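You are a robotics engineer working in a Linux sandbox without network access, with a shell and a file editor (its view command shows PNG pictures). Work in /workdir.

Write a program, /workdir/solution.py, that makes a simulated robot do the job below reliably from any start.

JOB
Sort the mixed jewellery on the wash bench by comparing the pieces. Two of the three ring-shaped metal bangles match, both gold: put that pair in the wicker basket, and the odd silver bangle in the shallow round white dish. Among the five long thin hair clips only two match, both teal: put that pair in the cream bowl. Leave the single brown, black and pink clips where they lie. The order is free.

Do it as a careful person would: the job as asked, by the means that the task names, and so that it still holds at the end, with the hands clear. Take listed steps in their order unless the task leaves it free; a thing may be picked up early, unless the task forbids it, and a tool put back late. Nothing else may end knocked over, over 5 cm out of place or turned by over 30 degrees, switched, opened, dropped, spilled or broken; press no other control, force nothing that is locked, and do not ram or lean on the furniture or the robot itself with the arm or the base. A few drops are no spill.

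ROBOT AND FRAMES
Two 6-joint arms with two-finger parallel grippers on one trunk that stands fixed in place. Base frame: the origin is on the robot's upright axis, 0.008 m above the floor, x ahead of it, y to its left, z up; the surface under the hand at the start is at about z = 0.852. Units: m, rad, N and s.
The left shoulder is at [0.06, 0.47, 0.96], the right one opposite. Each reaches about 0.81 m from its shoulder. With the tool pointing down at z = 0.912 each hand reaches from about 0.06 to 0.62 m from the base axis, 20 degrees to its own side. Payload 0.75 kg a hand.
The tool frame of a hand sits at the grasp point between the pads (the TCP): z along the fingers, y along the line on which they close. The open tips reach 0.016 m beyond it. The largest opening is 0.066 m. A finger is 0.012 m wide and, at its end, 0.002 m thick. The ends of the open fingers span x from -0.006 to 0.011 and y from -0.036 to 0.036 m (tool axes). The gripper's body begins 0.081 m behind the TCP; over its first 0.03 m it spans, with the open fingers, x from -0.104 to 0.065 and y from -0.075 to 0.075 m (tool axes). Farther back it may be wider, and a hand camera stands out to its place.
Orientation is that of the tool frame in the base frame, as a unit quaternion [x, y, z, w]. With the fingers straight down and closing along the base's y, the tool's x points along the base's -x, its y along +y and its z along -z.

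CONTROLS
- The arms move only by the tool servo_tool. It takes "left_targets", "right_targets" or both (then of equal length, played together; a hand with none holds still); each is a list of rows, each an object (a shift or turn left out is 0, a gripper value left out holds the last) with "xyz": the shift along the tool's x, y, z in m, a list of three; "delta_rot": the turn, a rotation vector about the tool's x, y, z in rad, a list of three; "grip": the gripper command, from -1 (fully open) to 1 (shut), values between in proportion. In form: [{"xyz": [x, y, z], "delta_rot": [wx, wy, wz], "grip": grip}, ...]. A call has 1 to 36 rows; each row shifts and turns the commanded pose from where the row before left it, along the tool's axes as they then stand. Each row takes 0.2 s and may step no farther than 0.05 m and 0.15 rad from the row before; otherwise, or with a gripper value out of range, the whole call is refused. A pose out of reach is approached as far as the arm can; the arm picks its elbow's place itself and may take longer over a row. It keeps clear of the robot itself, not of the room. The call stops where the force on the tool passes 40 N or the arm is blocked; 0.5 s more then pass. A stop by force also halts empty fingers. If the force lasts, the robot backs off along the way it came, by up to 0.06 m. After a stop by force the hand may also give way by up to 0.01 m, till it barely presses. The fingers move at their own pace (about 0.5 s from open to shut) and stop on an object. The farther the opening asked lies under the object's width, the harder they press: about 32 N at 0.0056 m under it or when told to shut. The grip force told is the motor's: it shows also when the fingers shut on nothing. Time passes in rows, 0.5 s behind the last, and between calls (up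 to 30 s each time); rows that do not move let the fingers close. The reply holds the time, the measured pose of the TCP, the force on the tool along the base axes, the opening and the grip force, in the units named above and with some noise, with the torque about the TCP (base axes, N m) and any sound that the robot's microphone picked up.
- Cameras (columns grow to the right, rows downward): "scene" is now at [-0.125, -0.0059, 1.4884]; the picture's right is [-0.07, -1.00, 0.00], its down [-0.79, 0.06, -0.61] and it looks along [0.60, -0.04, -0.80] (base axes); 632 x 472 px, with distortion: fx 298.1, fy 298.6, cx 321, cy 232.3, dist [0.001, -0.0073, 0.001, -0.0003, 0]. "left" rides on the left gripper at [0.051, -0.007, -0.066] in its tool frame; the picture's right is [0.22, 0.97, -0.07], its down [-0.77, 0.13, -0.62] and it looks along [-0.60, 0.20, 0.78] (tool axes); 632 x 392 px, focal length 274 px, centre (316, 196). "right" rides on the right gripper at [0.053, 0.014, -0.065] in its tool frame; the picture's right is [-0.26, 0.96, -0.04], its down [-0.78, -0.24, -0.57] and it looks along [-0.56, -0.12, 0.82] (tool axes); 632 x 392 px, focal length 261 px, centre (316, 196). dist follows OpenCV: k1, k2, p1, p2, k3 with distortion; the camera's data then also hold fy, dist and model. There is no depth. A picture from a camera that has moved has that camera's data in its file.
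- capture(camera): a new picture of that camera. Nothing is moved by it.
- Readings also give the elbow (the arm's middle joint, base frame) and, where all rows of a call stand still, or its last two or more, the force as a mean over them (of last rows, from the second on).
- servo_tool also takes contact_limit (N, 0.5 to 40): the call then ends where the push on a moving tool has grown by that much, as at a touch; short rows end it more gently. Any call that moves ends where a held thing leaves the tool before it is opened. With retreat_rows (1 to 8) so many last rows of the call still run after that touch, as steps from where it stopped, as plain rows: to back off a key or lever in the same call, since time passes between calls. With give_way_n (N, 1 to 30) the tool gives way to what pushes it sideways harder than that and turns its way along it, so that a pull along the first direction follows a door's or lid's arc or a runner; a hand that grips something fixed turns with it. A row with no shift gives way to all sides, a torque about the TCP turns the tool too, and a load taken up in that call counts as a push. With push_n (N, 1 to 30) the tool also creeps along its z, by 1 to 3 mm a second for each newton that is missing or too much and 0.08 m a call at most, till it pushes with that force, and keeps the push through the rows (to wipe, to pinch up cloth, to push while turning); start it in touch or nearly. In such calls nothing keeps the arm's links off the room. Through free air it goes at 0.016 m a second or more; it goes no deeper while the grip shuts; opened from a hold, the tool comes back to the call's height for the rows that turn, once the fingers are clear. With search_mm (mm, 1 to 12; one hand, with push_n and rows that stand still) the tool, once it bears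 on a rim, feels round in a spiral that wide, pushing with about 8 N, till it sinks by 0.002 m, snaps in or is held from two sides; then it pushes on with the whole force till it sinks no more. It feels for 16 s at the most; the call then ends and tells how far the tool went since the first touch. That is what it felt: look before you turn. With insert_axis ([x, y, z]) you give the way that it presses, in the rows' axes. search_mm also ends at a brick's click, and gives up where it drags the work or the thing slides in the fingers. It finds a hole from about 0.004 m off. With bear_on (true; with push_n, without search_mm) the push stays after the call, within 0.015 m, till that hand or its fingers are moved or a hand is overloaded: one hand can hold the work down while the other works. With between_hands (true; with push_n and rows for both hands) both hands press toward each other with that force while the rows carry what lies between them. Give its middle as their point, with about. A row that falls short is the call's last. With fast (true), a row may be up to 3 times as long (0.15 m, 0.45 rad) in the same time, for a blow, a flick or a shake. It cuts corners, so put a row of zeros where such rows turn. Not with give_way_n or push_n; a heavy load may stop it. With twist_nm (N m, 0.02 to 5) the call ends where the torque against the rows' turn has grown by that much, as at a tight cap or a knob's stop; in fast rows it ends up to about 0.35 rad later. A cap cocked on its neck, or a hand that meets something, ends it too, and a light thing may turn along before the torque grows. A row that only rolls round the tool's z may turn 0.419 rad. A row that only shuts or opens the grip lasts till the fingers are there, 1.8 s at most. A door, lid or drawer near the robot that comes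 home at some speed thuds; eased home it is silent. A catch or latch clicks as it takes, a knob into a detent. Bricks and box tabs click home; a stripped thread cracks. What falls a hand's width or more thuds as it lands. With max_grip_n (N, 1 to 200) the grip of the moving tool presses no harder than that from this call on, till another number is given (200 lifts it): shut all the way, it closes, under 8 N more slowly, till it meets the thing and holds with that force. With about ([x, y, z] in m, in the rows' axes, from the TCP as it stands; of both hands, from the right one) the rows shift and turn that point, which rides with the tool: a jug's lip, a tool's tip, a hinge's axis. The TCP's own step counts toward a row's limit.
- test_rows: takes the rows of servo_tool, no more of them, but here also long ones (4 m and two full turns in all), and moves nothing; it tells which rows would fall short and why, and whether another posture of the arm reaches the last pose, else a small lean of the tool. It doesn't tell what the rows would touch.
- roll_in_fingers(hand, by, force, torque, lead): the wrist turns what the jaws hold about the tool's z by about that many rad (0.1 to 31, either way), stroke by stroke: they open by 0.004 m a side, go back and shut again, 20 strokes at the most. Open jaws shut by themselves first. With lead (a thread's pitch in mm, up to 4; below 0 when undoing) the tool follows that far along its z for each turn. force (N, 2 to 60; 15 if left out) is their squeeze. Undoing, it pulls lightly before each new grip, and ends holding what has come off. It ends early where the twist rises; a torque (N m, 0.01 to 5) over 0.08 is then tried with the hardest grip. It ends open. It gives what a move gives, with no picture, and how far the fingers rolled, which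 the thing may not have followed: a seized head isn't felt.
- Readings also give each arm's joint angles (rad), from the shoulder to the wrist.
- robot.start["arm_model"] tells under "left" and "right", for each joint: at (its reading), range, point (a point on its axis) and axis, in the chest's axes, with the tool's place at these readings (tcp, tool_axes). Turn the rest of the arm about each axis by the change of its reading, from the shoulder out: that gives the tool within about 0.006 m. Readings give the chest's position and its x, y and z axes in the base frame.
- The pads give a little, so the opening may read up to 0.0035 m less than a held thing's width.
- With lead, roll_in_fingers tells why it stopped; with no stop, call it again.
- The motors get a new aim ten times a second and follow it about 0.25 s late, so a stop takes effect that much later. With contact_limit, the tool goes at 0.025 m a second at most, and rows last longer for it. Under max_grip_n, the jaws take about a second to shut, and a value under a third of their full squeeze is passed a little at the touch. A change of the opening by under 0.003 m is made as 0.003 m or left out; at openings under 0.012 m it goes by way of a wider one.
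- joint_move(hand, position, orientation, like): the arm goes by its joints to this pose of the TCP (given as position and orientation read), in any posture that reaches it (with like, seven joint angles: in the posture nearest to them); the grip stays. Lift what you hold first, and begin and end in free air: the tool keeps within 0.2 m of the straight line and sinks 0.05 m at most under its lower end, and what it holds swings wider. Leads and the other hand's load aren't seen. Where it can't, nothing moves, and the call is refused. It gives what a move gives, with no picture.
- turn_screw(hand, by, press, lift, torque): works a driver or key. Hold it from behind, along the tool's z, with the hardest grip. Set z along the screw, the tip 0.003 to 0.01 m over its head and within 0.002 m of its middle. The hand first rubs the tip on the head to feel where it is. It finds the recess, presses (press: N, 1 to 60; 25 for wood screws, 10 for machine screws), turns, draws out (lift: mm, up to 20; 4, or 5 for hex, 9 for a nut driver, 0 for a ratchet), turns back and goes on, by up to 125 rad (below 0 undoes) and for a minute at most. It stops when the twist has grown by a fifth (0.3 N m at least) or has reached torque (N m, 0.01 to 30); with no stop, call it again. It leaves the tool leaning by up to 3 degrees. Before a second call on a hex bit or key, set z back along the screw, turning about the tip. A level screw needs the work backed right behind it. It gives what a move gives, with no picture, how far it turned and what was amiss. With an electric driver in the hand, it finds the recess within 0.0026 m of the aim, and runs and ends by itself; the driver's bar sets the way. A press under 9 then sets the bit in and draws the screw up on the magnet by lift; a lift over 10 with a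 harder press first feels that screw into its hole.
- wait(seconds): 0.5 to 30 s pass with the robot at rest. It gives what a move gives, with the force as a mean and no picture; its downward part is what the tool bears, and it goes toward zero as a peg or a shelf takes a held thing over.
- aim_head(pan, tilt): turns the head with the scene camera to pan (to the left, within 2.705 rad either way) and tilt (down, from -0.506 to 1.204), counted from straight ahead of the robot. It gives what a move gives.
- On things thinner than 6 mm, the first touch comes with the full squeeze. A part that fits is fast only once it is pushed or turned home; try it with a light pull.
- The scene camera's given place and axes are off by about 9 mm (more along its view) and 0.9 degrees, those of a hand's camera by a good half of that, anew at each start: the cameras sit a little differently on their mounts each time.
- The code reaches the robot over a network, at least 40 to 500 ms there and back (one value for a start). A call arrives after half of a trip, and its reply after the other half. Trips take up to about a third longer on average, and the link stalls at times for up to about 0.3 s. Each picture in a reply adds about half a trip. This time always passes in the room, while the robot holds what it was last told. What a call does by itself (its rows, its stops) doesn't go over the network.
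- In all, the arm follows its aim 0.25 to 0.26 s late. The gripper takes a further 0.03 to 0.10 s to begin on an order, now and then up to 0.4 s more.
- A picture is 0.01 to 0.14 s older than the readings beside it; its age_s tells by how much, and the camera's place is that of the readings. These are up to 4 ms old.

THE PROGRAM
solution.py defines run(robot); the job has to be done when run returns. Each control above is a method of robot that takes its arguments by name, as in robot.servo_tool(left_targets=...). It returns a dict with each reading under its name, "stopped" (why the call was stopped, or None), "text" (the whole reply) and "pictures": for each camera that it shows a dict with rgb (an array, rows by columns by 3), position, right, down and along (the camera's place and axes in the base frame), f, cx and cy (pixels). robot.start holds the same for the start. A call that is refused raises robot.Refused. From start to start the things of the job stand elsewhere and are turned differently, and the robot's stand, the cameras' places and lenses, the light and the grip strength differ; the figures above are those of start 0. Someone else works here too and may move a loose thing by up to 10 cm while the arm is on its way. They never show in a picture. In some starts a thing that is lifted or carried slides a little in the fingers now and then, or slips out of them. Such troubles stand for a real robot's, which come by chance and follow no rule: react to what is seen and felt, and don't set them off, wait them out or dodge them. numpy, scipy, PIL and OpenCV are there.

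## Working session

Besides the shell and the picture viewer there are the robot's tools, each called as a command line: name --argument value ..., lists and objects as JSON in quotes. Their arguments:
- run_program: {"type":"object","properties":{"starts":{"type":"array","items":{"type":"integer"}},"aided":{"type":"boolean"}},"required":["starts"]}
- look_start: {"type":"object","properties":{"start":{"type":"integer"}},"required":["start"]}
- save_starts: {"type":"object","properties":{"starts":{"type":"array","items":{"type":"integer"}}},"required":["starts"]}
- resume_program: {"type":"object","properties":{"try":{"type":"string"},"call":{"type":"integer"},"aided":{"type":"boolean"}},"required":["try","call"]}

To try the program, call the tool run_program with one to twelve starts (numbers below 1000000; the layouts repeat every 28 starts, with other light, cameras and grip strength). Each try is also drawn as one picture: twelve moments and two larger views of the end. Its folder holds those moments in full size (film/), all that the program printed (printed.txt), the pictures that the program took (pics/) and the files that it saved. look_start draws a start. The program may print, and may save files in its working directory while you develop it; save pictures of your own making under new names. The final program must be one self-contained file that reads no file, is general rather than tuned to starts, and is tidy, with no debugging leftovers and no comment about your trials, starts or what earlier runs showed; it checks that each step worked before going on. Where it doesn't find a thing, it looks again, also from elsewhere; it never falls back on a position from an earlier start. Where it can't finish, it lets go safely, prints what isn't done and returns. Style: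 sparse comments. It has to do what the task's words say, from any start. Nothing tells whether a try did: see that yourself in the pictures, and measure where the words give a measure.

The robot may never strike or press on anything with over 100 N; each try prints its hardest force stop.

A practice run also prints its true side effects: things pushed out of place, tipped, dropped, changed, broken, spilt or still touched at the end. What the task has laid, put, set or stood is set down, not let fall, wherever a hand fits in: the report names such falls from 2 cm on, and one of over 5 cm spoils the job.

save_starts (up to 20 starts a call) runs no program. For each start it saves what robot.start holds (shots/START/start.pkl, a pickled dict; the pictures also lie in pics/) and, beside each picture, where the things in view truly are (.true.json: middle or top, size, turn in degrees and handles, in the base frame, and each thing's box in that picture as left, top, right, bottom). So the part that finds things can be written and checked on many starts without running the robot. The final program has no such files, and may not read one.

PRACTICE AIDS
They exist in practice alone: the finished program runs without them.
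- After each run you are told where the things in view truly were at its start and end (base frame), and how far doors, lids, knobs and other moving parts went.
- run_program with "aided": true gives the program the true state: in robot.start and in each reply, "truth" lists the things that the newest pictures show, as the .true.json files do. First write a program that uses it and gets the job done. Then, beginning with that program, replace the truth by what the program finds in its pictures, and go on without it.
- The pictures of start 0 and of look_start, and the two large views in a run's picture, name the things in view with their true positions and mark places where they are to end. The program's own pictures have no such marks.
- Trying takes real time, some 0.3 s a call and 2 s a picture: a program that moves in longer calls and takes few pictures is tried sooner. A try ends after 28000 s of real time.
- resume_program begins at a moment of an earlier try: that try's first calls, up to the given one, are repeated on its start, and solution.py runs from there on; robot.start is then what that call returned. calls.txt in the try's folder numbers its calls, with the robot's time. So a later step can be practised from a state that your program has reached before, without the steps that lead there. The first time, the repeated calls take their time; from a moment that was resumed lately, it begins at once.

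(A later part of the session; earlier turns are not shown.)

```bash
cd /workdir && wc -l src/*.py && cat dev/build.sh && cat src/c_job.py
```

```text
  669 src/a_see.py
  381 src/b_plan.py
  324 src/c_job.py
   72 src/z_dev.py
 1446 total
cd /workdir
cat src/a_see.py src/b_plan.py src/c_job.py src/z_dev.py > dev/sol.py
if [ "$1" = final ]; then cat src/a_see.py src/b_plan.py src/c_job.py | grep -v '# DEV' > solution.py; else cp dev/sol.py solution.py; fi
python3 -m py_compile solution.py


class Sorter:
    def __init__(self, robot):
        self.robot = robot
        self.frame = Frame(np.array(robot.start["pictures"]["scene"]["position"]))
        self.arms = [Arm(robot, side, self.frame.origin) for side in ("left", "right")]
        self.bench = Bench()
        self.surveyed = None
        self.failures = []

    def sort(self):
        for _ in range(30):
            try:
                if not self.advance():
                    break
            except Blocked as reason:
                print("A move ended early:", reason)
                self.recover()

    def advance(self):
        """Looks at the bench and deals with one piece; tells whether there was anything to do."""
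        self.survey()
        for arm in self.arms:
            if self.holds(arm):
                self.deliver(arm, self.home_of(arm.hold))
                return True
        piece = self.next_piece() or self.search()
        if piece:
            self.failures.append(piece.pos)
            if self.transfer(piece):
                self.failures.pop()
        return bool(piece)

    def finish(self):
        for arm in self.arms:
            for _ in range(3):
                try:
                    self.put_aside(arm)
                    self.park(arm)
                    break
                except Blocked:
                    self.recover()
        for kind in WANTED:
            if self.bench.missing(kind):
                print(f"Not done: {NAME[kind]}s seen in the {HOME_OF[kind]}: {self.bench.count(kind)} of {WANTED[kind]}.")
        if not any(map(self.bench.missing, WANTED)):
            print("All five pieces are sorted.")

    def recover(self):
        for arm in self.arms:
            if not arm.parked:
                with contextlib.suppress(Blocked):
                    arm.withdraw()

    def park(self, arm):
        if not arm.parked:
            tip = np.array([0.25, 0.45 * np.sign(arm.shoulder[1]), 0.21]) - arm.origin * [1, 1, 0]
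            arm.move(tip, DOWN, None if arm.hold else FULL_OPEN, over=self.bench.heights(), step=0.04)
            if not arm.calibrated:
                arm.calibrate()
            arm.parked = True

    def clear_way(self, arm):
        for other in self.arms:
            if other is not arm:
                self.park(other)

    def scene(self):
        view = View(self.robot.capture(camera="scene")["pictures"]["scene"], -UP * NOMINAL_BENCH_Z)
        view.hide([hull for arm in self.arms if not arm.parked for hull in arm.hulls()], 4)
        return view

    def has_moved(self, thing):
        """Whether a thing has left its place since the last survey; None if an arm hides it."""
        return is_changed(self.surveyed, self.scene(), thing)

    def survey(self):
        for arm in self.arms:
            self.park(arm)
        for pan, tilt in ((0.0, 0.85), (0.25, 0.95), (-0.25, 0.75)):
            if len(self.bench.vessels) < 3:
                self.robot.aim_head(pan=pan, tilt=tilt)
            self.surveyed = self.scene()
            self.bench.read(self.surveyed)
            if len(self.bench.vessels) == 3:
                break
        dev("survey", *self.bench.vessels.values(), *self.bench.loose)  # DEV

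    def home_of(self, piece):
        return self.bench.vessels.get(HOME_OF[piece.kind])

    def setbacks(self, piece):
        return sum(apart(piece.pos, place) < 0.025 for place in self.failures)

    def next_piece(self):
        pieces = [piece for piece in self.bench.loose
                  if self.home_of(piece) and self.bench.missing(piece.kind) and self.setbacks(piece) < 6]
        return min(pieces, default=None,
                   key=lambda piece: (self.setbacks(piece) // 2, ["gold", "teal", "silver"].index(piece.kind), -piece.score))

    def search(self):
        """Looks with the hands into the vessels, behind them and elsewhere, till a missing piece shows."""
        bench = self.bench
        for stray in list(bench.loose):
            if not bench.missing(stray.kind) and not self.setbacks(stray):
                self.failures.append(stray.pos)
                bench.stored = [piece for piece in bench.stored if piece.kind != stray.kind]
                self.inspect(self.home_of(stray).pos)
        kinds = [kind for kind in sorted(WANTED, key=bench.missing, reverse=True) if HOME_OF[kind] in bench.vessels]
        spots = [bench.vessels[HOME_OF[kind]].pos + [ahead, 0, 0] for kind in kinds for ahead in (0.0, 0.11)]
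        for spot in spots + list(lattice([-0.45, -0.25, 0.25, 0.45], [0.30, 0.50], [0.0])[:, [1, 0, 2]]):
            if self.next_piece() or not any(map(bench.missing, kinds)):
                break
            self.inspect(spot)
        return self.next_piece()

    def inspect(self, spot):
        self.bench.inspect(self.look_down_on(spot), spot)

    def look_down_on(self, spot):
        """A hand camera picture of a place, from as steeply above as an arm can get."""
        self.frame.centre_on(spot)
        yaw, pitch = np.radians(lattice(np.arange(0, 360, 20), np.arange(-50, 51, 10))).T
        axes = tool_axes(yaw, pitch, 0 * yaw)
        sight = axes @ [-0.3, 0, 0.954]
        options = []
        for arm in self.arms:
            tips = spot + sight * 0.23 / sight[:, 2:] - axes @ (arm.camera_pos - TIP)
            cost = arm.strain(tips, axes) + 10 * (1 + sight[:, 2])
            options.append((cost.min(), arm, tips[cost.argmin()], axes[cost.argmin()]))
        cost, arm, tip, axes = min(options, key=lambda option: option[0])
        if np.isfinite(cost):
            self.clear_way(arm)
            arm.move(tip, axes, FULL_OPEN, over=self.bench.heights())
        return arm.look()

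    def spots_in(self, target):
        return resting_spots(target, self.bench.count("teal") > 0)

    def plan(self, piece, heights):
        """A grasp and where it takes the piece: home, or else to a place where the other hand can go on."""
        home = self.home_of(piece)
        grasp = plan_transfer(self.arms, piece, self.spots_in(home), heights)
        if not grasp:
            for place in self.bench.free_places(heights):
                if plan_transfer(self.arms, Thing(piece.kind, place.pos), self.spots_in(home), heights):
                    grasp = plan_transfer(self.arms, piece, self.spots_in(place), heights)
                    if grasp:
                        return grasp, place
        return grasp, home

    def transfer(self, piece):
        self.frame.centre_on(piece.pos)
        for _ in range(5):
            heights = self.bench.heights(without=piece)
            grasp, target = self.plan(piece, heights)
            if not grasp:
                return False
            dev("grasp", piece, grasp.arm.side, np.degrees(grasp.hold.pitch), np.degrees(np.arcsin(grasp.axes[2, 1])), grasp.opening, grasp.cost, target.kind)  # DEV
            self.clear_way(grasp.arm)
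            tip, axes = grasp.pose(piece)
            grasp.arm.failed_poses.append((tip, axes))
            grasp.arm.move(stand_off(tip, axes), axes, grasp.opening, over=heights)
            expected = self.frame.origin + outline(piece)
            if not self.sight_piece(grasp.arm, piece):
                return False
            if apart(self.frame.origin + outline(piece), expected).max() < 0.02:
                return self.pick(piece, grasp, way_out(piece, heights)) and self.deliver(grasp.arm, target)
            grasp.arm.failed_poses.pop()
        return False

    def spot(self, view, piece, reach, depth):
        """The piece as a picture shows it near its expected place, or None."""
        if piece.kind == "teal":
            found = [clip for clip in find_clips(view, patch(piece.pos, reach + 0.05, CELL)) if not self.bench.is_home(clip)]
        else:
            found = [ring for ring in find_rings(view, patch(piece.pos, reach, CELL if reach > 0.04 else 0.002), depth)
                     if ring.score > 0.5 and nearest([piece] + self.bench.stored, ring.pos, reach) is piece]
        dev("spot", *found)  # DEV
        return min((other for other in found if apart(other.pos, piece.pos) < reach), default=None,
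                   key=lambda other: apart(other.pos, piece.pos) - 0.1 * other.score
                   + 0.05 * abs(wrap(other.yaw - piece.yaw, np.pi)))

    def sight_piece(self, arm, piece):
        """Checks from close up that a piece is there and is what it seemed, and lines up on it."""
        seen = self.spot(arm.look(), piece, 0.055, 0.025)
        if not seen:
            self.bench.loose.remove(piece)
            return False
        if seen.kind != piece.kind and not piece.close and not -0.3 < seen.tint < 0.0:
            self.bench.loose.remove(piece)
            self.bench.add([replace(seen, pos=piece.pos, close=True)])
            return False
        # A large offset is the cameras' error only if the scene camera still sees the piece in its place.
        if apart(seen.pos, piece.pos) > 0.015 and not piece.close and self.has_moved(piece) is not False:
            self.park(arm)
            if self.has_moved(piece):
                return False
        self.frame.line_up(piece, seen)
        return True

    def pick(self, piece, grasp, away):
        """Takes up a piece, shutting and lifting so that it moves away from a close neighbour."""
        arm, width = grasp.arm, CLIP_WIDTH if piece.kind == "teal" else RING_OUT - RING_IN
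        across = grasp.axes[:, 1] * [1, 1, 0]
        grasp.tip = grasp.tip + across * (away @ turn(2, piece.yaw) @ across) * (grasp.opening - width) / 6
        tip, axes = grasp.pose(piece)
        arm.move(tip + HOVER * UP, axes, step=0.02)
        for _ in range(3):
            arm.centre(tip)
            seen = self.spot(arm.look(), piece, 0.02, 0.01)
            if not seen:
                arm.withdraw()
                return False
            self.frame.line_up(piece, seen)
            tip, axes = grasp.pose(piece)
            if apart(tip, arm.tip) < 0.004:
                break
        arm.move(arm.aimed_tip, axes)
        if arm.lower(tip, 0.015):
            dev("touch", arm.tip - tip)  # DEV
            self.frame.origin[2] += np.clip(arm.tip[2] - tip[2], -0.009, 0.005)
        if arm.tip[2] < tip[2] + 0.007 and arm.take(width):
            arm.hold = grasp.hold
            arm.failed_poses.pop()
            self.bench.loose.remove(piece)
            if not piece.close:
                self.frame.fix(piece.pos)
            if piece.kind == "teal" and away.any():
                arm.ease(0.005)
                arm.move(arm.aimed_tip + 0.016 * away + 0.004 * UP, axes, step=0.004)
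        else:
            arm.ease(0.006)
            arm.grip(grasp.opening)
        arm.withdraw(all_the_way=not arm.hold)
        return self.holds(arm)

    @staticmethod
    def holds(arm):
        if arm.hold and arm.opening < 0.0012:
            print(f"The {NAME[arm.hold.kind]} slipped out of the fingers.")
            dev("LOST")  # DEV
            arm.hold = None
        return bool(arm.hold)

    def deliver(self, arm, target):
        watch = target.kind != "bench"
        for _ in range(4):
            if self.place(arm, target, watch):
                return True
            if not arm.hold:
                return False
            self.survey()
            again = self.bench.vessels.get(target.kind, target)
            watch, target = apart(again.pos, target.pos) > 0.004, again
        self.put_aside(arm)
        return False

    def put_aside(self, arm):
        for place in self.bench.free_places(self.bench.heights()):
            if self.holds(arm):
                self.place(arm, place, watch=False)

    def place(self, arm, target, watch):
        """Sets the held piece down in a vessel or on the bench; with watch, only if the target stays put."""
        self.frame.centre_on(target.pos)
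        hold, heights, spots = arm.hold, self.bench.heights(), self.spots_in(target)
        cost, tip, axes = plan_release(arm, hold, arm.axes, spots, Space(heights, target.pos))
        if not np.isfinite(cost) or (watch and self.has_moved(target)):
            return False
        dev("release", cost, tip + axes @ hold.offset - target.pos, np.degrees(np.arcsin(axes[2, :2])))  # DEV
        if hold.kind == "teal":
            # A clip sits at the very fingertips, so it is carried low.
            arm.move(tip + HOVER * UP, axes, over=heights, margin=0.022, step=0.022)
        else:
            arm.move(stand_off(tip, axes), axes, over=heights)
        if not self.holds(arm) or (watch and self.has_moved(target)):
            return False
        if target.kind in RIM_RADIUS:
            shift, score = rim_shift(arm.look(), target)
            dev("rim", shift, score)  # DEV
            self.frame.origin += 0.5 * shift * (score > 0.5)
        arm.failed_poses.append((tip, axes))
        arm.move(tip + HOVER * UP, axes, step=0.02)
        arm.centre(tip)
        ready = self.holds(arm) and not (watch and self.has_moved(target))
        if ready:
            arm.lower(tip, 0.0 if target.kind in RIM_RADIUS else 0.012)
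        dev("set", ready, arm.tip - tip, arm.opening)  # DEV
        if not ready or arm.tip[2] > tip[2] + 0.02:
            arm.withdraw()
            return False
        arm.failed_poses.pop()
        arm.grip(release_opening(hold.kind))
        arm.hold = None
        arm.withdraw()
        resting = Thing(hold.kind, (tip + axes @ hold.offset) * [1, 1, 0] + UP * spots[0, 2], np.arctan2(*axes[1::-1, 0]))
        return target.kind == "bench" or self.confirm(arm, resting)

    def confirm(self, arm, resting):
        """Checks that one more piece now lies in the vessel, if need be from straight above."""
        arm.grip(FULL_OPEN)
        seen = self.find_stored(arm.look(), resting) or self.find_stored(self.look_down_on(resting.pos * [1, 1, 0]), resting)
        if seen:
            self.bench.stored.append(seen)
        return bool(seen)

    def find_stored(self, view, resting):
        if resting.kind == "teal":
            cover = teal_cover(view, self.home_of(resting))
            dev("cover", cover)  # DEV
            return resting if cover > 0.35 + 0.8 * self.bench.count("teal") else None
        ring = self.spot(view, resting, 0.04, 0.01)
        settled = ring and replace(resting, pos=ring.pos)
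        return settled if ring and self.bench.is_home(settled) else None


def run(robot):
    sorter = Sorter(robot)
    try:
        sorter.sort()
    finally:
        sorter.finish()
```

```bash
cd /workdir && cat src/b_plan.py
```

```text
HOVER = 0.028
STAND_OFF = 0.08


@dataclass
class Hold:
    """How a piece sits in the hand: its pose seen from the fingertips, in tool axes."""
    kind: str
    pitch: float
    offset: np.ndarray

    def points(self):
        return outline(Thing(self.kind, np.zeros(3))) @ (turn(1, self.pitch) @ DOWN).T + self.offset


@dataclass
class Grasp:
    arm: "Arm"
    tip: np.ndarray  # in the piece's frame, as are the axes
    axes: np.ndarray
    opening: float
    hold: Hold
    cost: float

    def pose(self, piece):
        return piece.pos + turn(2, piece.yaw) @ self.tip, turn(2, piece.yaw) @ self.axes


class Space:
    """Signed distance to all that stands on the bench around a place."""

    def __init__(self, heights, middle):
        points = patch(middle * [1, 1, 0], 0.2, CELL)
        heights = heights[cell_of(points)]
        solid = np.where(heights > FLOOR + 0.001, heights, -1)[..., None] > CELL * np.arange(64)
        solid[0, 0, 0] = True
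        self.corner = points[0, 0]
        self.field = CELL * np.where(solid, 0.5 - ndimage.distance_transform_edt(solid),
                                     ndimage.distance_transform_edt(~solid) - 0.5).astype(np.float32)

    def clearance(self, tips, axes, points):
        index = (tips[:, :, None] + axes @ points.T - self.corner[:, None]) / CELL
        return ndimage.map_coordinates(self.field, index.swapaxes(0, 1), order=1, cval=0.1).min(1)


def crowding(clearance):
    return (np.maximum(0, 0.012 - clearance) / 0.006) ** 2 + 0.4 * np.maximum(0, 1 - clearance / 0.03)


def tool_axes(yaw, pitch, roll):
    """Fingers down, pitched about their closing line (camera underneath) and rolled across it."""
    return turn(2, yaw) @ DOWN @ turn(0, roll) @ turn(1, -pitch)


def stand_off(tip, axes):
    """Where the hand waits and its camera has a good view of the place."""
    return tip - STAND_OFF * axes[..., 2] + 0.022 * axes[..., 0] * [1, 1, 0] + 0.012 * UP


def plan_release(arm, hold, start_axes, spots, space):
    """The cheapest pose (cost, tip, axes) from which a held piece settles on one of the spots."""
    ring = hold.kind != "teal"
    yaw, slope, roll, lift, spot = lattice(
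        np.radians(np.arange(0, 360, 15)), np.radians([0, -8, 8]), np.radians([0, -8, 8, -16, 16]),
        [0.002, 0.006, 0.010, 0.014, 0.020], np.arange(len(spots))).T
    axes = tool_axes(yaw, hold.pitch + slope, roll)
    fall = lift + (RING_OUT * np.hypot(slope, roll) if ring else 0.3 * CLIP_LENGTH * np.abs(slope))
    tips = spots[spot.astype(int)] + UP * fall[:, None] - axes @ hold.offset
    cost = arm.approach_strain(tips, axes) + (fall / 0.009) ** 2 + (np.hypot(slope, roll) / 0.4) ** 2
    cost += (0.05 if ring else 0.4) * (3 - (axes * start_axes).sum((1, 2)))
    body, piece = arm.body(release_opening(hold.kind)), hold.points()
    best = (np.inf, None, None)
    order = np.argsort(cost)
    for batch in np.array_split(order, len(order) // 400 + 1):
        if cost[batch[0]] >= best[0]:
            break
        room = np.minimum(space.clearance(tips[batch], axes[batch], body),
                          space.clearance(tips[batch], axes[batch], piece) + 0.006)
        total = cost[batch] + crowding(room)
        if total.min() < best[0]:
            best = (total.min(), tips[batch[total.argmin()]], axes[batch[total.argmin()]])
    return best


def grasp_options(arm, piece, space):
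    """The cheapest grasp for each way of holding a piece: a bangle by its wall, a clip across its middle."""
    ring = piece.kind != "teal"
    yaw, roll = lattice(np.radians(np.arange(0, 360, 15 if ring else 180)), np.radians([0, -8, 8, -16, 16, -24, 24])).T
    offsets = lattice([0], [-RING_MID, RING_MID], [0]) if ring else lattice(np.arange(-2, 4) * 0.01, [0], [0])
    frame = turn(2, piece.yaw)
    options = []
    for offset, pitch in itertools.product(offsets, np.radians([0, -10, 10, -20, 20, 28, 35, 41, 47])):
        axes = tool_axes(yaw, pitch + 0 * yaw, roll)
        # A pitched finger bears on a bangle's wall behind its tip.
        to_piece = offset - [0.008 * np.sin(pitch) * ring, 0, 0]
        corner = 0.005 * abs(np.sin(pitch))
        # A clip is held by its thin lower plate, of which leaning fingers get less.
        leaning = ((pitch / 0.65) ** 2 + (roll / 0.3) ** 2) * (1 if ring else 4)
        grasps = []
        for opening in ((0.026, 0.020) if ring else (0.032, 0.023)):
            rise = corner + (opening / 2 + 0.002) * np.abs(np.sin(roll))
            lateral = np.outer((rise - 0.006) * np.tan(roll), [0, 1, 0])
            tips = (turn(2, yaw) @ (lateral - to_piece)[..., None])[..., 0] + UP * rise[:, None]
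            placed, turned, body = piece.pos + tips @ frame.T, frame @ axes, arm.body(opening)
            room = np.min([space.clearance(at, turned, body)
                           for at in (placed, placed + HOVER * UP, stand_off(placed, turned))], 0)
            room = np.minimum(room, placed[:, 2] + (turned[:, 2] @ body[body[:, 2] < -0.06].T).min(1))
            cost = (arm.approach_strain(placed, turned) + crowding(room) + leaning
                    + (offset[0] / 0.02) ** 2 + 0.5 * (opening < 0.025))
            hold = Hold(piece.kind, pitch, turn(1, pitch) @ DOWN @ (to_piece - UP * corner))
            grasps.append(Grasp(arm, tips[cost.argmin()], axes[cost.argmin()], opening, hold, cost.min()))
        options.append(min(grasps, key=lambda grasp: grasp.cost))
    return [grasp for grasp in options if np.isfinite(grasp.cost)]


def plan_transfer(arms, piece, spots, heights):
    """The grasp that is cheapest together with its release on one of the spots, or None."""
    here, there = Space(heights, piece.pos), Space(heights, spots.mean(0))
    options = [grasp for arm in arms for grasp in grasp_options(arm, piece, here)]
    best = None
    for grasp in sorted(options, key=lambda grasp: grasp.cost):
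        if best and grasp.cost >= best.cost:
            break
        grasp.cost += plan_release(grasp.arm, grasp.hold, grasp.pose(piece)[1], spots, there)[0]
        if grasp.cost < (best.cost if best else np.inf):
            best = grasp
    return best


def way_out(piece, heights):
    """The direction that takes a piece away from what it nearly touches, or zero if it lies free."""
    room = CELL * ndimage.distance_transform_edt(heights <= FLOOR)
    points, ways = outline(piece), circle(16)
    nearness = np.exp(-room[cell_of(points + 0.01 * ways[:, None])] / 0.008).sum(1)
    return ways[nearness.argmin()] * (room[cell_of(points)].min() < 0.014)


def release_opening(kind):
    return 0.020 if kind == "teal" else 0.014


def resting_spots(vessel, occupied):
    """Where a piece may come to rest in a vessel; the first of a pair leaves room for the second."""
    if vessel.kind == "basket":
        local = lattice(np.array([-0.04, 0.04]) * vessel.scale, [0, -0.012, 0.012], [FLOOR])
        return vessel.pos + local @ turn(2, vessel.yaw).T
    if vessel.kind == "bowl":
        return vessel.pos + UP * CLIP_REST["bowl"] + (circle(6) * 0.011 if occupied else np.zeros((1, 3)))
    return vessel.pos[None] + UP * (FLOOR if vessel.kind == "dish" else 0.0)


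class Blocked(Exception):
    """A move ended before its goal."""


class Arm:
    """One arm, moved by the point between its fingertips, in the bench frame."""

    def __init__(self, robot, side, origin):
        self.robot, self.side, self.origin = robot, side, origin
        model = robot.start["arm_model"][side]
        shoulder, elbow, wrist = np.array(model["point"])[[1, 3, 5]]
        self.shoulder = shoulder + robot.start["chest position"]
        self.span = np.linalg.norm(elbow - shoulder) + np.linalg.norm(wrist - elbow)
        self.hand = np.linalg.norm(model["tcp"] - wrist) + TIP[2]
        self.note(robot.start)
        self.aim = (self.tcp, self.axes)
        camera = View(robot.start["pictures"][side], 0)
        self.camera_axes = camera.axes @ self.axes
        self.camera_pos = (camera.pos - self.tcp) @ self.axes
        self.camera_shift = np.zeros(3)
        self.hold = None
        self.parked = False
        self.calibrated = False
        self.failed_poses = []

    def note(self, reply):
        self.tcp = np.array(reply[self.side + "_position"])
        self.axes = Rotation.from_quat(reply[self.side + "_orientation"]).as_matrix()
        self.opening = reply[self.side + "_opening"]
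        self.elbow = np.array(reply[self.side + "_elbow"])
        self.push = reply[self.side + "_wrist_force"][2]

    @property
    def tip(self):
        return self.tcp + self.axes @ TIP - self.origin

    @property
    def aimed_tip(self):
        return self.aim[0] + self.aim[1] @ TIP - self.origin

    def body(self, opening):
        """Points on the hand's surface in tool axes, seen from between the fingertips."""
        parts = []
        for back in (0, 0.007, 0.014, 0.022, 0.031, 0.042, 0.054, 0.07):
            width, thickness = min(0.005 + 0.36 * back, 0.026), min(0.002 + 0.45 * back, 0.027)
            parts.append(lattice([-width, 0, width], np.array([-1, 1]) * (opening / 2 + thickness), [-back]))
            parts.append(lattice([-width, width], np.array([-1, 1]) * (opening / 2 + 0.08 * back), [-back]))
        camera = self.camera_pos + self.camera_shift - 0.009 * self.camera_axes[2] - TIP
        parts += [lattice([-0.023, 0.02], np.linspace(-0.075, 0.075, 7), [-0.092]),
                  lattice([-0.035, 0.032], np.linspace(-0.075, 0.075, 5), [-0.118]),
                  lattice([-0.11, -0.085, -0.06], [-0.025, 0.025], [-0.112]),
                  lattice([-0.035, 0.035], [-0.035, 0.035], [-0.16, -0.21]),
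                  camera + lattice(*[[-0.009, 0.009]] * 3) @ self.camera_axes]
        return np.vstack(parts)

    def hulls(self):
        """Point sets whose hulls hold the fingers, the hand, the forearm and what is held."""
        body = self.body(self.opening)
        parts = [body[body[:, 2] > -0.071], body[body[:, 2] < -0.069]] + ([self.hold.points()] if self.hold else [])
        joints = np.array([self.tip - self.hand * self.axes[:, 2], self.elbow - self.origin])
        return [self.tip + part @ self.axes.T for part in parts] + [np.vstack(joints[:, None] + lattice(*[[-0.03, 0.03]] * 3))]

    def to_wrist(self, tips, axes):
        return tips + self.origin - self.hand * axes[..., 2] - self.shoulder

    def strain(self, tips, axes):
        """Cost of poses for the arm: it grows toward the joints' limits and is infinite beyond."""
        wrist = self.to_wrist(tips, axes)
        stretch = np.linalg.norm(wrist, axis=1)
        heading = np.arctan2(wrist[:, 1], wrist[:, 0])
        slope = np.arcsin(wrist[:, 2] / stretch) - np.arccos(np.minimum(stretch / self.span, 1))
        forearm = (turn(2, heading) @ turn(1, -slope))[..., 0]
        bend = np.arccos(np.clip((forearm * axes[..., 2]).sum(1), -1, 1))
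        hinge = np.cross(forearm, axes[..., 2])
        twist = np.abs(np.arctan2((hinge * axes[..., 0]).sum(1), (hinge * axes[..., 1]).sum(1)))
        able = (stretch < self.span - 0.008) & (bend > 0.3) & (bend < 2.1) & (twist < 2.7)
        return np.where(able, (np.maximum(0, stretch - self.span + 0.06) / 0.03) ** 2 + 0.08 * twist ** 2, np.inf)

    def approach_strain(self, tips, axes):
        cost = np.maximum(self.strain(tips + HOVER * UP, axes), self.strain(stand_off(tips, axes), axes))
        for tip, failed in self.failed_poses:
            cost += 3.0 * (apart(tips, tip) < 0.02) * ((axes * failed).sum((1, 2)) > 2.95)
        return cost

    def coordinates(self, tip, axes):
        """A pose as tip, lean and yaw, with the yaw on the side that the wrist can turn to."""
        hinge = np.cross(-UP, axes[:, 2])
        lean = hinge * np.arccos(np.clip(-axes[2, 2], -1, 1)) / max(np.linalg.norm(hinge), 1e-9)
        level = Rotation.from_rotvec(-lean).as_matrix() @ axes @ DOWN
        wrist = self.to_wrist(tip, axes)
        heading = np.arctan2(wrist[1], wrist[0])
        return np.r_[tip, lean, heading + wrap(np.arctan2(level[1, 0], level[0, 0]) - heading)]

    def within_reach(self, tip, axes):
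        wrist = self.to_wrist(tip, axes)
        farthest = np.sqrt(max((self.span - 0.006) ** 2 - wrist[2] ** 2, 0.01))
        return tip - wrist * [1, 1, 0] * max(0.0, 1 - farthest / np.hypot(*wrist[:2]))

    def send(self, poses, opening=None, **options):
        rows = []
        for tip, axes in poses:
            tcp = tip + self.origin - axes @ TIP
            spin = Rotation.from_matrix(self.aim[1].T @ axes).as_rotvec()
            count = int(max(np.linalg.norm(tcp - self.aim[0]) / 0.045, np.linalg.norm(spin) / 0.148)) + 1
            for k in range(count):
                facing = self.aim[1] @ Rotation.from_rotvec(spin * k / count).as_matrix()
                rows.append({"xyz": ((tcp - self.aim[0]) @ facing / count).tolist(), "delta_rot": (spin / count).tolist()})
            self.aim = (tcp, axes)
        if opening is not None:
            rows = [dict(row, grip=float(np.clip(1 - 2 * opening / FULL_OPEN, -1, 1))) for row in rows]
        self.parked = False
        for first in range(0, len(rows), 36):
            try:
                reply = self.robot.servo_tool(**{self.side + "_targets": rows[first:first + 36]}, **options)
                self.note(reply)
            except self.robot.Refused as refusal:
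                reply = {"stopped": f"refused: {refusal}"}
            if reply["stopped"]:
                self.aim = (self.tcp, self.axes)
                raise Blocked(reply["stopped"])

    def move(self, tip, axes, opening=None, over=None, margin=0.028, step=0.03):
        """Goes straight to a pose, or, given a height map, over whatever stands in the way."""
        start, end = self.coordinates(self.aimed_tip, self.aim[1]), self.coordinates(tip, axes)
        count = int(max(np.linalg.norm((end - start)[:3]) / step, np.linalg.norm((end - start)[3:]) / 0.13)) + 1
        path = np.linspace(start, end, count + 1)
        tips, turns = path[:, :3], Rotation.from_rotvec(path[:, 3:6]).as_matrix() @ turn(2, path[:, 6]) @ DOWN
        poses = list(zip(tips, turns))[1:]
        if over is not None:
            body = self.body(max(self.opening, opening or 0))
            points = tips[:, None] + np.vstack([body, self.hold.points() if self.hold else body]) @ turns.swapaxes(1, 2)
            lift = (cv2.dilate(over, disc(0.012 / CELL))[cell_of(points)] + margin - points[..., 2]).max(1)
            lift = np.maximum(ndimage.maximum_filter1d(lift, 3), 0)
            if lift.any():
                poses = list(zip(tips + UP * lift[:, None], turns)) + poses[-1:]
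        self.send([(self.within_reach(*pose), pose[1]) for pose in poses], opening)

    def shift(self, by, opening=None):
        self.send([(self.aimed_tip + by, self.aim[1])], opening)

    def ease(self, by):
        """Aims above where the hand is: a few millimetres end its pressing, a centimetre just lifts it."""
        self.send([(self.tip + UP * by, self.axes)])

    def centre(self, tip):
        """Works off the sideways lag of the soft joints."""
        for _ in range(3):
            error = (tip - self.tip) * [1, 1, 0]
            if np.linalg.norm(error) < 0.0015 or apart(self.aimed_tip + error, tip) > 0.02:
                break
            self.shift(error)

    def lower(self, tip, beyond, relief=0.004):
        """Steps down to a place, or as far beyond it; tells whether it met something, and then just touches it."""
        stalled, free_push = 0.0, None
        for _ in range(30):
            height = self.tip[2]
            if height < tip[2] - beyond + 0.001:
                break
            step = float(np.clip(height - tip[2] - 0.005, 0.0025, 0.008))
            drift = np.clip(0.6 * (tip - self.tip) * [1, 1, 0], -0.002, 0.002) * (stalled == 0 and apart(tip, self.tip) > 0.0015)
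            self.shift(drift - UP * step)
            sunk = height - self.tip[2]
            if sunk > 0.5 * step and (free_push is None or self.push < free_push + 6):
                stalled, free_push = 0.0, self.push
                continue
            stalled += max(step - sunk, 0.001)
            if free_push is None:
                met = stalled > 0.018 or self.push > 22
            else:
                met = stalled > 0.008 or self.push - free_push > (3 if stalled > 0.0035 else 9)
            if met:
                self.ease(relief)
                return True
        return False

    def withdraw(self, all_the_way=True):
        tip, axes = np.r_[self.aimed_tip[:2], self.tip[2]], self.aim[1]
        path = [tip + UP * height for height in (0.012, 0.024, HOVER + 0.01)]
        if all_the_way:
            path.extend(np.linspace(path[-1], stand_off(tip, axes) + 0.01 * UP, 4)[1:])
        self.send([(self.within_reach(point, axes), axes) for point in path])

    def grip(self, opening, force=200):
        """Opens or shuts the fingers, lifting them a little if they catch."""
        for _ in range(3):
            try:
                return self.send([(self.aimed_tip, self.aim[1])] * 2, opening, max_grip_n=force)
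            except Blocked:
                self.ease(0.01)

    def take(self, width):
        """Shuts the fingers with their tips on the surface, for a deep hold; tells whether they hold that width."""
        self.grip(width + 0.006, force=5)
        self.lower(self.tip - 0.002 * UP, 0.008, relief=-0.002)
        self.grip(0.0)
        for relief in (0.004, 0.012):
            if self.opening > width + 0.0045:
                self.ease(relief)
                self.grip(0.0)
        dev("shut", self.opening)  # DEV
        return 0.4 * width < self.opening < width + 0.008

    def look(self):
        """A hand camera picture in the bench frame, with the fingers and what they hold masked."""
        picture = self.robot.capture(camera=self.side)["pictures"][self.side]
        view = View(picture, self.axes @ self.camera_shift - self.origin)
        self.tcp = np.array(picture["position"]) - self.axes @ self.camera_pos
        view.hide([self.tcp - self.origin + ((FINGER + [0, self.opening / 2, 0]) * [1, side, 1]) @ self.axes.T
                   for side in (1, -1)], 4)
        if self.hold:
            view.hide([self.tip + self.hold.points() @ self.axes.T], 8)
        return view

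    def calibrate(self):
        """Finds how the hand camera really sits from where it sees the open fingers."""
        best = 0.0
        for _ in range(3):
            self.grip(FULL_OPEN)
            view = View(self.robot.capture(camera=self.side)["pictures"][self.side], 0)
            shift, score = camera_error(view, self.tcp, self.axes, self.opening)
            dev("calibrate", self.side, shift, score)  # DEV
            if score > best:
                best, self.camera_shift, self.camera_pos = score, shift, (view.pos - self.tcp) @ self.axes
            if score > 0.4:
                break
            self.shift(np.array([0.03, 0.0, 0.0]))
        self.calibrated = True
```

```bash
cd /workdir && sed -n 1,360p src/a_see.py
```

```text
"""Sorts the bangles and the teal hair clips into the basket, the dish and the bowl.

Things are kept in the bench frame: x and y as the scene camera sees them, z from the bench top.
Where that frame lies for the arms is learned from the hand cameras and by touch.
"""
import contextlib
import itertools
from dataclasses import dataclass, replace

import cv2
import numpy as np
from scipy import ndimage
from scipy.spatial.transform import Rotation

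HOME_OF = {"gold": "basket", "silver": "dish", "teal": "bowl"}
WANTED = {"gold": 2, "silver": 1, "teal": 2}
NAME = {"gold": "gold bangle", "silver": "silver bangle", "teal": "teal clip"}

NOMINAL_BENCH_Z = 0.86
RING_OUT, RING_IN, RING_MID, RING_HEIGHT = 0.033, 0.030, 0.0315, 0.011
CLIP_LENGTH, CLIP_WIDTH, CLIP_HEIGHT = 0.089, 0.012, 0.012
BASKET_HALF = np.array([0.110, 0.080])
RIM_RADIUS = {"bowl": 0.060, "dish": 0.054}
RIM_HEIGHT = {"basket": 0.050, "bowl": 0.052, "dish": 0.027}
FLOOR = 0.006
CLIP_REST = {"basket": FLOOR, "bowl": 0.026, "dish": 0.018}

UP = np.array([0.0, 0.0, 1.0])
DOWN = np.diag([-1.0, 1.0, -1.0])
TIP = np.array([0.0028, 0.0, 0.016])
FULL_OPEN = 0.066
# Corners of one finger in the tool frame, y counted from its pad; the first five are its outline.
FINGER = np.array([
    [0.0161, 0.0213, -0.028], [0.0075, 0.0014, 0.016], [0.0078, -0.0005, 0.016],
    [-0.0021, -0.0005, 0.016], [-0.0178, 0.0038, -0.028], [0.0180, 0.0038, -0.028],
    [-0.0178, 0.0213, -0.028], [0.0270, 0.0270, -0.038], [0.0270, 0.0040, -0.038],
    [-0.0300, 0.0050, -0.060], [-0.0300, 0.0270, -0.060], [0.0270, 0.0270, -0.054],
    [0.0270, 0.0050, -0.054]])

CELL = 0.003
GRID_CORNER = np.array([0.10, -0.72])
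GRID = np.stack(np.meshgrid(GRID_CORNER[0] + CELL * np.arange(250),
                            GRID_CORNER[1] + CELL * np.arange(480), [0.0], indexing="ij"), -1)[:, :, 0]


@dataclass(eq=False)
class Thing:
    kind: str
    pos: np.ndarray  # middle of its underside
    yaw: float = 0.0
    scale: float = 1.0
    score: float = 0.0
    tint: float = 0.0
    close: bool = False  # known from a hand camera rather than from the scene camera


def apart(a, b):
    return np.linalg.norm((a - b)[..., :2], axis=-1)


def nearest(things, pos, within):
    return min((t for t in things if apart(t.pos, pos) < within), key=lambda t: apart(t.pos, pos), default=None)


def wrap(angle, period=2 * np.pi):
    return (angle + period / 2) % period - period / 2


def turn(axis, angle):
    return Rotation.from_rotvec(np.multiply.outer(angle, np.eye(3)[axis])).as_matrix()


def circle(n):
    angle = np.arange(n) * 2 * np.pi / n
    return np.stack([np.cos(angle), np.sin(angle), 0 * angle], -1)


def lattice(*axes):
    return np.stack(np.meshgrid(*axes, indexing="ij"), -1).reshape(-1, len(axes))


def patch(middle, reach, step):
    ticks = np.arange(-round(reach / step), round(reach / step) + 1) * step
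    return lattice(ticks, ticks, [0.0]).reshape(len(ticks), len(ticks), 3) + middle


def blur(image, sigma):
    return cv2.GaussianBlur(image.astype(np.float32), (0, 0), sigma)


def disc(radius):
    return cv2.getStructuringElement(cv2.MORPH_ELLIPSE, (2 * int(round(radius)) + 1,) * 2)


def climb(score, start, steps):
    """Pattern search for the maximum of a function that scores many rows of values at once."""
    moves = lattice(*[[0, -1, 1]] * len(start))
    best = np.array(start, float)
    for step in steps:
        for _ in range(12):
            values = score(best + moves * step)
            best = best + moves[values.argmax()] * step
            if values.argmax() == 0:
                break
    return best, float(values.max())


def peaks(values, floor, spacing, count):
    top = (values == ndimage.maximum_filter(values, spacing)) & (values > floor)
    return [tuple(i) for i in np.argwhere(top)[np.argsort(-values[top])[:count]]]


def outline(thing):
    """Points on a thing, whose hull is about its shape."""
    if thing.kind == "teal":
        local = lattice(np.linspace(-0.5, 0.5, 9) * CLIP_LENGTH, [-CLIP_WIDTH / 2, CLIP_WIDTH / 2], [0, CLIP_HEIGHT])
    elif thing.kind == "basket":
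        local = lattice([-1, 1], [-1, 1], [0, 1]) * [*BASKET_HALF, RIM_HEIGHT["basket"]]
    elif thing.kind in RIM_RADIUS:
        rim = circle(24) * RIM_RADIUS[thing.kind]
        local = np.vstack([0.55 * rim, rim + UP * RIM_HEIGHT[thing.kind]])
    else:
        local = np.vstack([circle(18) * RING_OUT, circle(18) * RING_OUT + UP * RING_HEIGHT])
    return thing.pos + thing.scale * local @ turn(2, thing.yaw).T


def inset(vessel, points):
    """How far points lie inside a vessel's rim, seen from above."""
    if vessel.kind == "basket":
        local = np.abs((points - vessel.pos) @ turn(2, vessel.yaw))[..., :2]
        return (BASKET_HALF * vessel.scale - local).min(-1)
    return RIM_RADIUS[vessel.kind] * vessel.scale - apart(points, vessel.pos)


class View:
    """A picture as log colours, with its camera and a mask of what the robot does not hide."""

    def __init__(self, picture, shift):
        self.pos = np.array(picture["position"], float) + shift
        self.axes = np.array([picture[key] for key in ("right", "down", "along")], float)
        self.focal = np.array([picture["f"], picture.get("fy", picture["f"])], np.float32)
        self.middle = np.array([picture["cx"], picture["cy"]], np.float32)
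        self.dist = np.array(picture.get("dist", (0, 0)), np.float32)
        self.log = np.log(blur(picture["rgb"], 0.7) + 10)
        red, green, self.blue = cv2.split(self.log)
        self.cool = self.blue - red
        self.green = 2 * green - 1.3 * red - 0.7 * self.blue
        faint = (green - red > 0.08) & (self.cool > -0.06) & (self.blue - green < 0.75 * (green - red))
        self.teal = ndimage.binary_propagation(faint & (green - red > 0.17) & (self.cool > 0.1), mask=faint)
        self.glare = (green - red > 0.04) & (self.cool > 0.05) & (green > 4.6) & ~self.teal
        self.seen = np.ones_like(red)

    def project(self, points):
        local = ((points - self.pos) @ self.axes.T).astype(np.float32)
        flat = np.clip(local[..., :2] / np.maximum(local[..., 2:], 1e-3), -30, 30)
        r2 = np.minimum(flat[..., :1] ** 2 + flat[..., 1:] ** 2, 2.5)
        return flat * (1 + self.dist[0] * r2 + self.dist[1] * r2 ** 2) * self.focal + self.middle

    def pixel_size(self, point):
        return max(float((point - self.pos) @ self.axes[2]), 0.03) / float(self.focal[0])

    @staticmethod
    def read(image, pixels):
        count = pixels.size // 2
        rows = np.resize(pixels.astype(np.float32), (count // 512 + 1, 512, 2))
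        values = cv2.remap(image.astype(np.float32, copy=False), rows, None, cv2.INTER_LINEAR)
        return values.reshape(-1, *image.shape[2:])[:count].reshape(pixels.shape[:-1] + image.shape[2:])

    def at(self, image, points):
        return self.read(image, self.project(points))

    def sees(self, points):
        return self.at(self.seen, points) > 0.99

    def cover(self, hulls, margin):
        """Mask of the convex hulls of point sets, widened by a margin in pixels."""
        mask = np.zeros(self.seen.shape, np.uint8)
        for points in hulls:
            cv2.fillConvexPoly(mask, cv2.convexHull(np.round(self.project(points)).astype(np.int32)), 1)
        return cv2.dilate(mask, disc(margin)) > 0

    def hide(self, hulls, margin):
        self.seen[self.cover(hulls, margin)] = 0

    def edges(self, sigma, faint):
        """Edge directions as doubled-angle vectors, of unit length for clear edges, and the seen mask."""
        across, down = (cv2.Sobel(self.log, cv2.CV_32F, *order, scale=1 / 8) * self.seen[..., None]
                        for order in ((1, 0), (0, 1)))
        xx, yy, xy = (blur((a * b).mean(-1), sigma) for a, b in ((across, across), (down, down), (across, down)))
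        weight = self.seen / (xx + yy + faint ** 2)
        return np.dstack([(xx - yy) * weight, 2 * xy * weight, self.seen])


def camera_error(view, tool, axes, opening):
    """Shift of a hand camera in the tool frame that puts the fingers' outline on their picture."""
    corners = np.stack([(FINGER[:5] + [0, opening / 2, 0]) * [1, side, 1] for side in (1, -1)])
    light = np.exp(view.log[..., 0] / 2) / 5
    stations = np.r_[np.linspace(0.2, 0.97, 16), 1.3, 1.7, np.linspace(2.1, 2.9, 8), np.linspace(3.03, 3.8, 16)]
    edge, part = stations.astype(int), (stations % 1)[:, None]

    def contrast(shifts, gap):
        pixels = view.project(tool + (corners - shifts[:, None, None]) @ axes.T)
        first, run = pixels[:, :, edge], np.diff(pixels, axis=2)[:, :, edge]
        normal = run[..., ::-1] * [1, -1] / (np.linalg.norm(run, axis=-1, keepdims=True) + 1e-6)
        normal *= gap * np.sign(((first - pixels.mean(2, keepdims=True)) * normal).sum(-1, keepdims=True))
        spots = first + run * part
        return np.tanh(view.read(light, spots + normal) - view.read(light, spots - normal)).mean((1, 2))

    ticks = np.arange(-8, 9) * 0.0025
    starts = lattice(ticks, ticks, ticks)
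    fits = []
    for shift in starts[np.argsort(-contrast(starts, 7))[:6]]:
        for step, gap in ((0.0012, 5), (0.0006, 3), (0.0003, 1.5)):
            shift, score = climb(lambda s: contrast(s, gap), shift, [step])
        fits.append((shift, score))
    return max(fits, key=lambda fit: fit[1])


def edge_match(view, field, points, tangents):
    """How well the edges in a picture run along curves; hidden parts count a little against."""
    pixels = view.project(points)
    run = view.project(points + 0.001 * tangents) - pixels
    dx, dy = run[..., 0], run[..., 1]
    found = view.read(field, pixels)
    match = (found[..., 0] * (dy * dy - dx * dx) - found[..., 1] * 2 * dx * dy) / (dx * dx + dy * dy + 1e-9)
    return match.mean(-1) / np.maximum(0.15 + 0.85 * found[..., 2].mean(-1), 0.55)


def ring_match(view, field, places):
    out = circle(36)
    facing = (out @ (view.pos - places.mean(0)) > RING_OUT)[:, None]
    rims = np.vstack([out * RING_OUT + UP * RING_HEIGHT, out * RING_IN + UP * RING_HEIGHT,
                      out * np.where(facing, RING_OUT, RING_IN)])
    return edge_match(view, field, places[:, None] + rims, np.tile(np.cross(UP, out), (3, 1)))


def find_rings(view, area, depth=0.0):
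    """Bangles lying at the places of a grid, or up to depth above or below; tint is low for gold."""
    middle = area.mean((0, 1))
    step, size = area[1, 0, 0] - area[0, 0, 0], view.pixel_size(middle)
    coarse = view.edges(max(1.0, 0.6 * step / size), 0.012)
    fine, sharp = view.edges(1.0, 0.015), view.edges(1.0, 0.06)
    out = circle(24)
    top = out * RING_MID + UP * RING_HEIGHT * (1.0 if size < 0.002 else 0.5)
    starts = []
    for rise in np.linspace(-depth, depth, 2 * round(depth / 0.005) + 1):
        places = area + (view.pos - area) * rise / (view.pos[2] - middle[2])
        match = np.array([edge_match(view, coarse, row[:, None] + top, np.cross(UP, out)) for row in places])
        starts += [(match[i], places[i]) for i in peaks(match, 0.2, int(0.02 / step), 16)]
    rings = []
    for _, place in sorted(starts, key=lambda start: -start[0])[:16]:
        ray = (view.pos - place) / np.linalg.norm(view.pos - place)
        basis = np.array([[1, 0, 0], [0, 1, 0], 2 * ray * (depth > 0)])
        for field, steps in ((fine, (0.002, 0.001)), (sharp, (0.0007, 0.0003))):
            place = place + climb(lambda m: ring_match(view, field, place + m @ basis), np.zeros(3), steps)[0] @ basis
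        if abs(place[2] - middle[2]) <= depth + 0.004:
            rings.append(Thing("ring", place, score=float(ring_match(view, fine, place[None])[0])))
    kept = []
    for ring in sorted(rings, key=lambda ring: -ring.score):
        if ring.score > 0.3 and not nearest(kept, ring.pos, 0.025):
            ring.tint = ring_tint(view, ring)
            ring.kind = "gold" if ring.tint < -0.12 else "silver"
            kept.append(ring)
    return kept


def colours_round(view, ring, *circles):
    points = ring.pos + np.vstack([circle(36) * radius + UP * height for radius, height in circles])
    return view.at(view.log, points)[view.sees(points)]


def ring_tint(view, ring):
    """How much bluer a ring is than its ground: about zero for silver, well below for gold."""
    band = colours_round(view, ring, (RING_MID, 0.006), (RING_MID, RING_HEIGHT))
    ground = colours_round(view, ring, (0.012, 0.006), (0.050, 0.006))
    if min(len(band), len(ground)) < 10:
        return 0.0
    red, _, blue = np.log(np.exp(band).mean(0) / np.exp(ground).mean(0))
    ring.ab = np.log(np.exp(band).mean(0)); ring.ag = np.log(np.exp(ground).mean(0))  # DEV
    return float(blue - red)


def is_hollow(view, ring):
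    """Whether the same ground shows within a ring as around it."""
    within = colours_round(view, ring, (0.006, 0.006), (0.013, 0.006))
    around = colours_round(view, ring, (0.050, 0.006), (0.056, 0.006))
    if min(len(within), len(around)) < 10:
        return False
    band = colours_round(view, ring, (RING_MID, 0.006), (RING_MID, 0.010)); g = np.median(within, 0)  # DEV
    ring.old = float(np.median(band[:, 2] - band[:, 0]) - (g[2] - g[0]))  # DEV
    change = around - np.median(within, 0)
    return np.quantile(np.linalg.norm(change - 0.8 * change.mean(1, keepdims=True), axis=1), 0.3) < 0.16


def best_box(value, step, half, border, angles):
    """Best place and turn for a box that is high in a square patch of values, with a low border."""
    n = len(value)
    inner = tuple(2 * int(round(h / step - 0.5)) + 1 for h in half[::-1])
    outer = tuple(k + 2 * int(round(border / step)) for k in inner)
    best = (-np.inf, None, None)
    for angle in angles:
        warp = cv2.getRotationMatrix2D(((n - 1) / 2,) * 2, -np.degrees(angle), 1)
        turned = cv2.warpAffine(value.astype(np.float32), warp, (n, n))
        within, whole = (cv2.boxFilter(turned, -1, k, normalize=False, borderType=cv2.BORDER_CONSTANT)
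                         for k in (inner, outer))
        score = blur(within / np.prod(inner) - (whole - within) / (np.prod(outer) - np.prod(inner)), 1.0) / 2
        index = np.unravel_index(score.argmax(), score.shape)
        if score[index] > best[0]:
            best = (float(score[index]), turn(2, angle)[:, :2] @ (np.array(index) - (n - 1) / 2) * step, angle)
    return best


def fill_jaws(teal, step):
    """Closes the gap that shows between the jaws of a clip on its side."""
    return cv2.morphologyEx(teal.astype(np.uint8), cv2.MORPH_CLOSE, disc(0.006 / step)) > 0


def teal_cover(view, bowl):
    """How much teal shows in the bowl, in units of one clip's top."""
    points = patch(bowl.pos + UP * 0.02, 0.07, 0.001)
    teal = fill_jaws(view.at(view.teal * view.seen, points) > 0.5, 0.001) & (apart(points, bowl.pos) < 0.052)
    return teal.sum() * 0.001 ** 2 / (CLIP_LENGTH * CLIP_WIDTH)


def find_clips(view, area):
    """Teal rods of a clip's size that lie at the places of a grid."""
    lift, step = UP * CLIP_HEIGHT / 2, 0.0015
    teal = view.teal * view.seen
    labels, _ = ndimage.label(view.at(teal, area + lift) > 0.5)
    sizes = np.bincount(labels.ravel()) * (area[1, 0, 0] - area[0, 0, 0]) ** 2
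    clips = []
    for label in 1 + np.flatnonzero((sizes[1:] > 2e-4) & (sizes[1:] < 6e-3)):
        blob = area[labels == label]
        middle = blob.mean(0)
        points, size = patch(middle, 0.11, step), view.pixel_size(middle)
        value = view.at(2 * teal - view.seen * ~view.glare, points + lift)
        value[fill_jaws(value > 0, step)] = 1
        half, taken = (CLIP_LENGTH / 2, 0.0065 + size), list(clips)
        for _ in range(3):
            for clip in taken:
                value[on_clip(clip, points, 0.003 + 3 * size) & (value > 0)] = 0
            _, _, yaw = best_box(value, step, half, 0.012, np.radians(np.arange(0, 180, 6)))
            score, offset, yaw = best_box(value, step, half, 0.012, yaw + np.radians(np.arange(-4, 5)))
            clip = Thing("teal", middle + offset, yaw, score=score)
            if score < 0.3 or value[on_clip(clip, points, 0)].mean() < 0.25:
                break
            centre_clip(clip, points, value)
            clip.tint = float(np.median(view.at(view.blue - view.log[..., 1], points[on_clip(clip, points, 0) & (value > 0)] + lift)))  # DEV
            taken.append(clip)
            if on_clip(clip, blob, 0).any():
                clips.append(clip)
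    return sorted(clips, key=lambda clip: -clip.score)


def on_clip(clip, points, margin):
    local = np.abs((points - clip.pos) @ turn(2, clip.yaw))
    return (local[..., 0] < CLIP_LENGTH / 2 + margin) & (local[..., 1] < CLIP_WIDTH / 2 + margin)


def centre_clip(clip, points, value):
```

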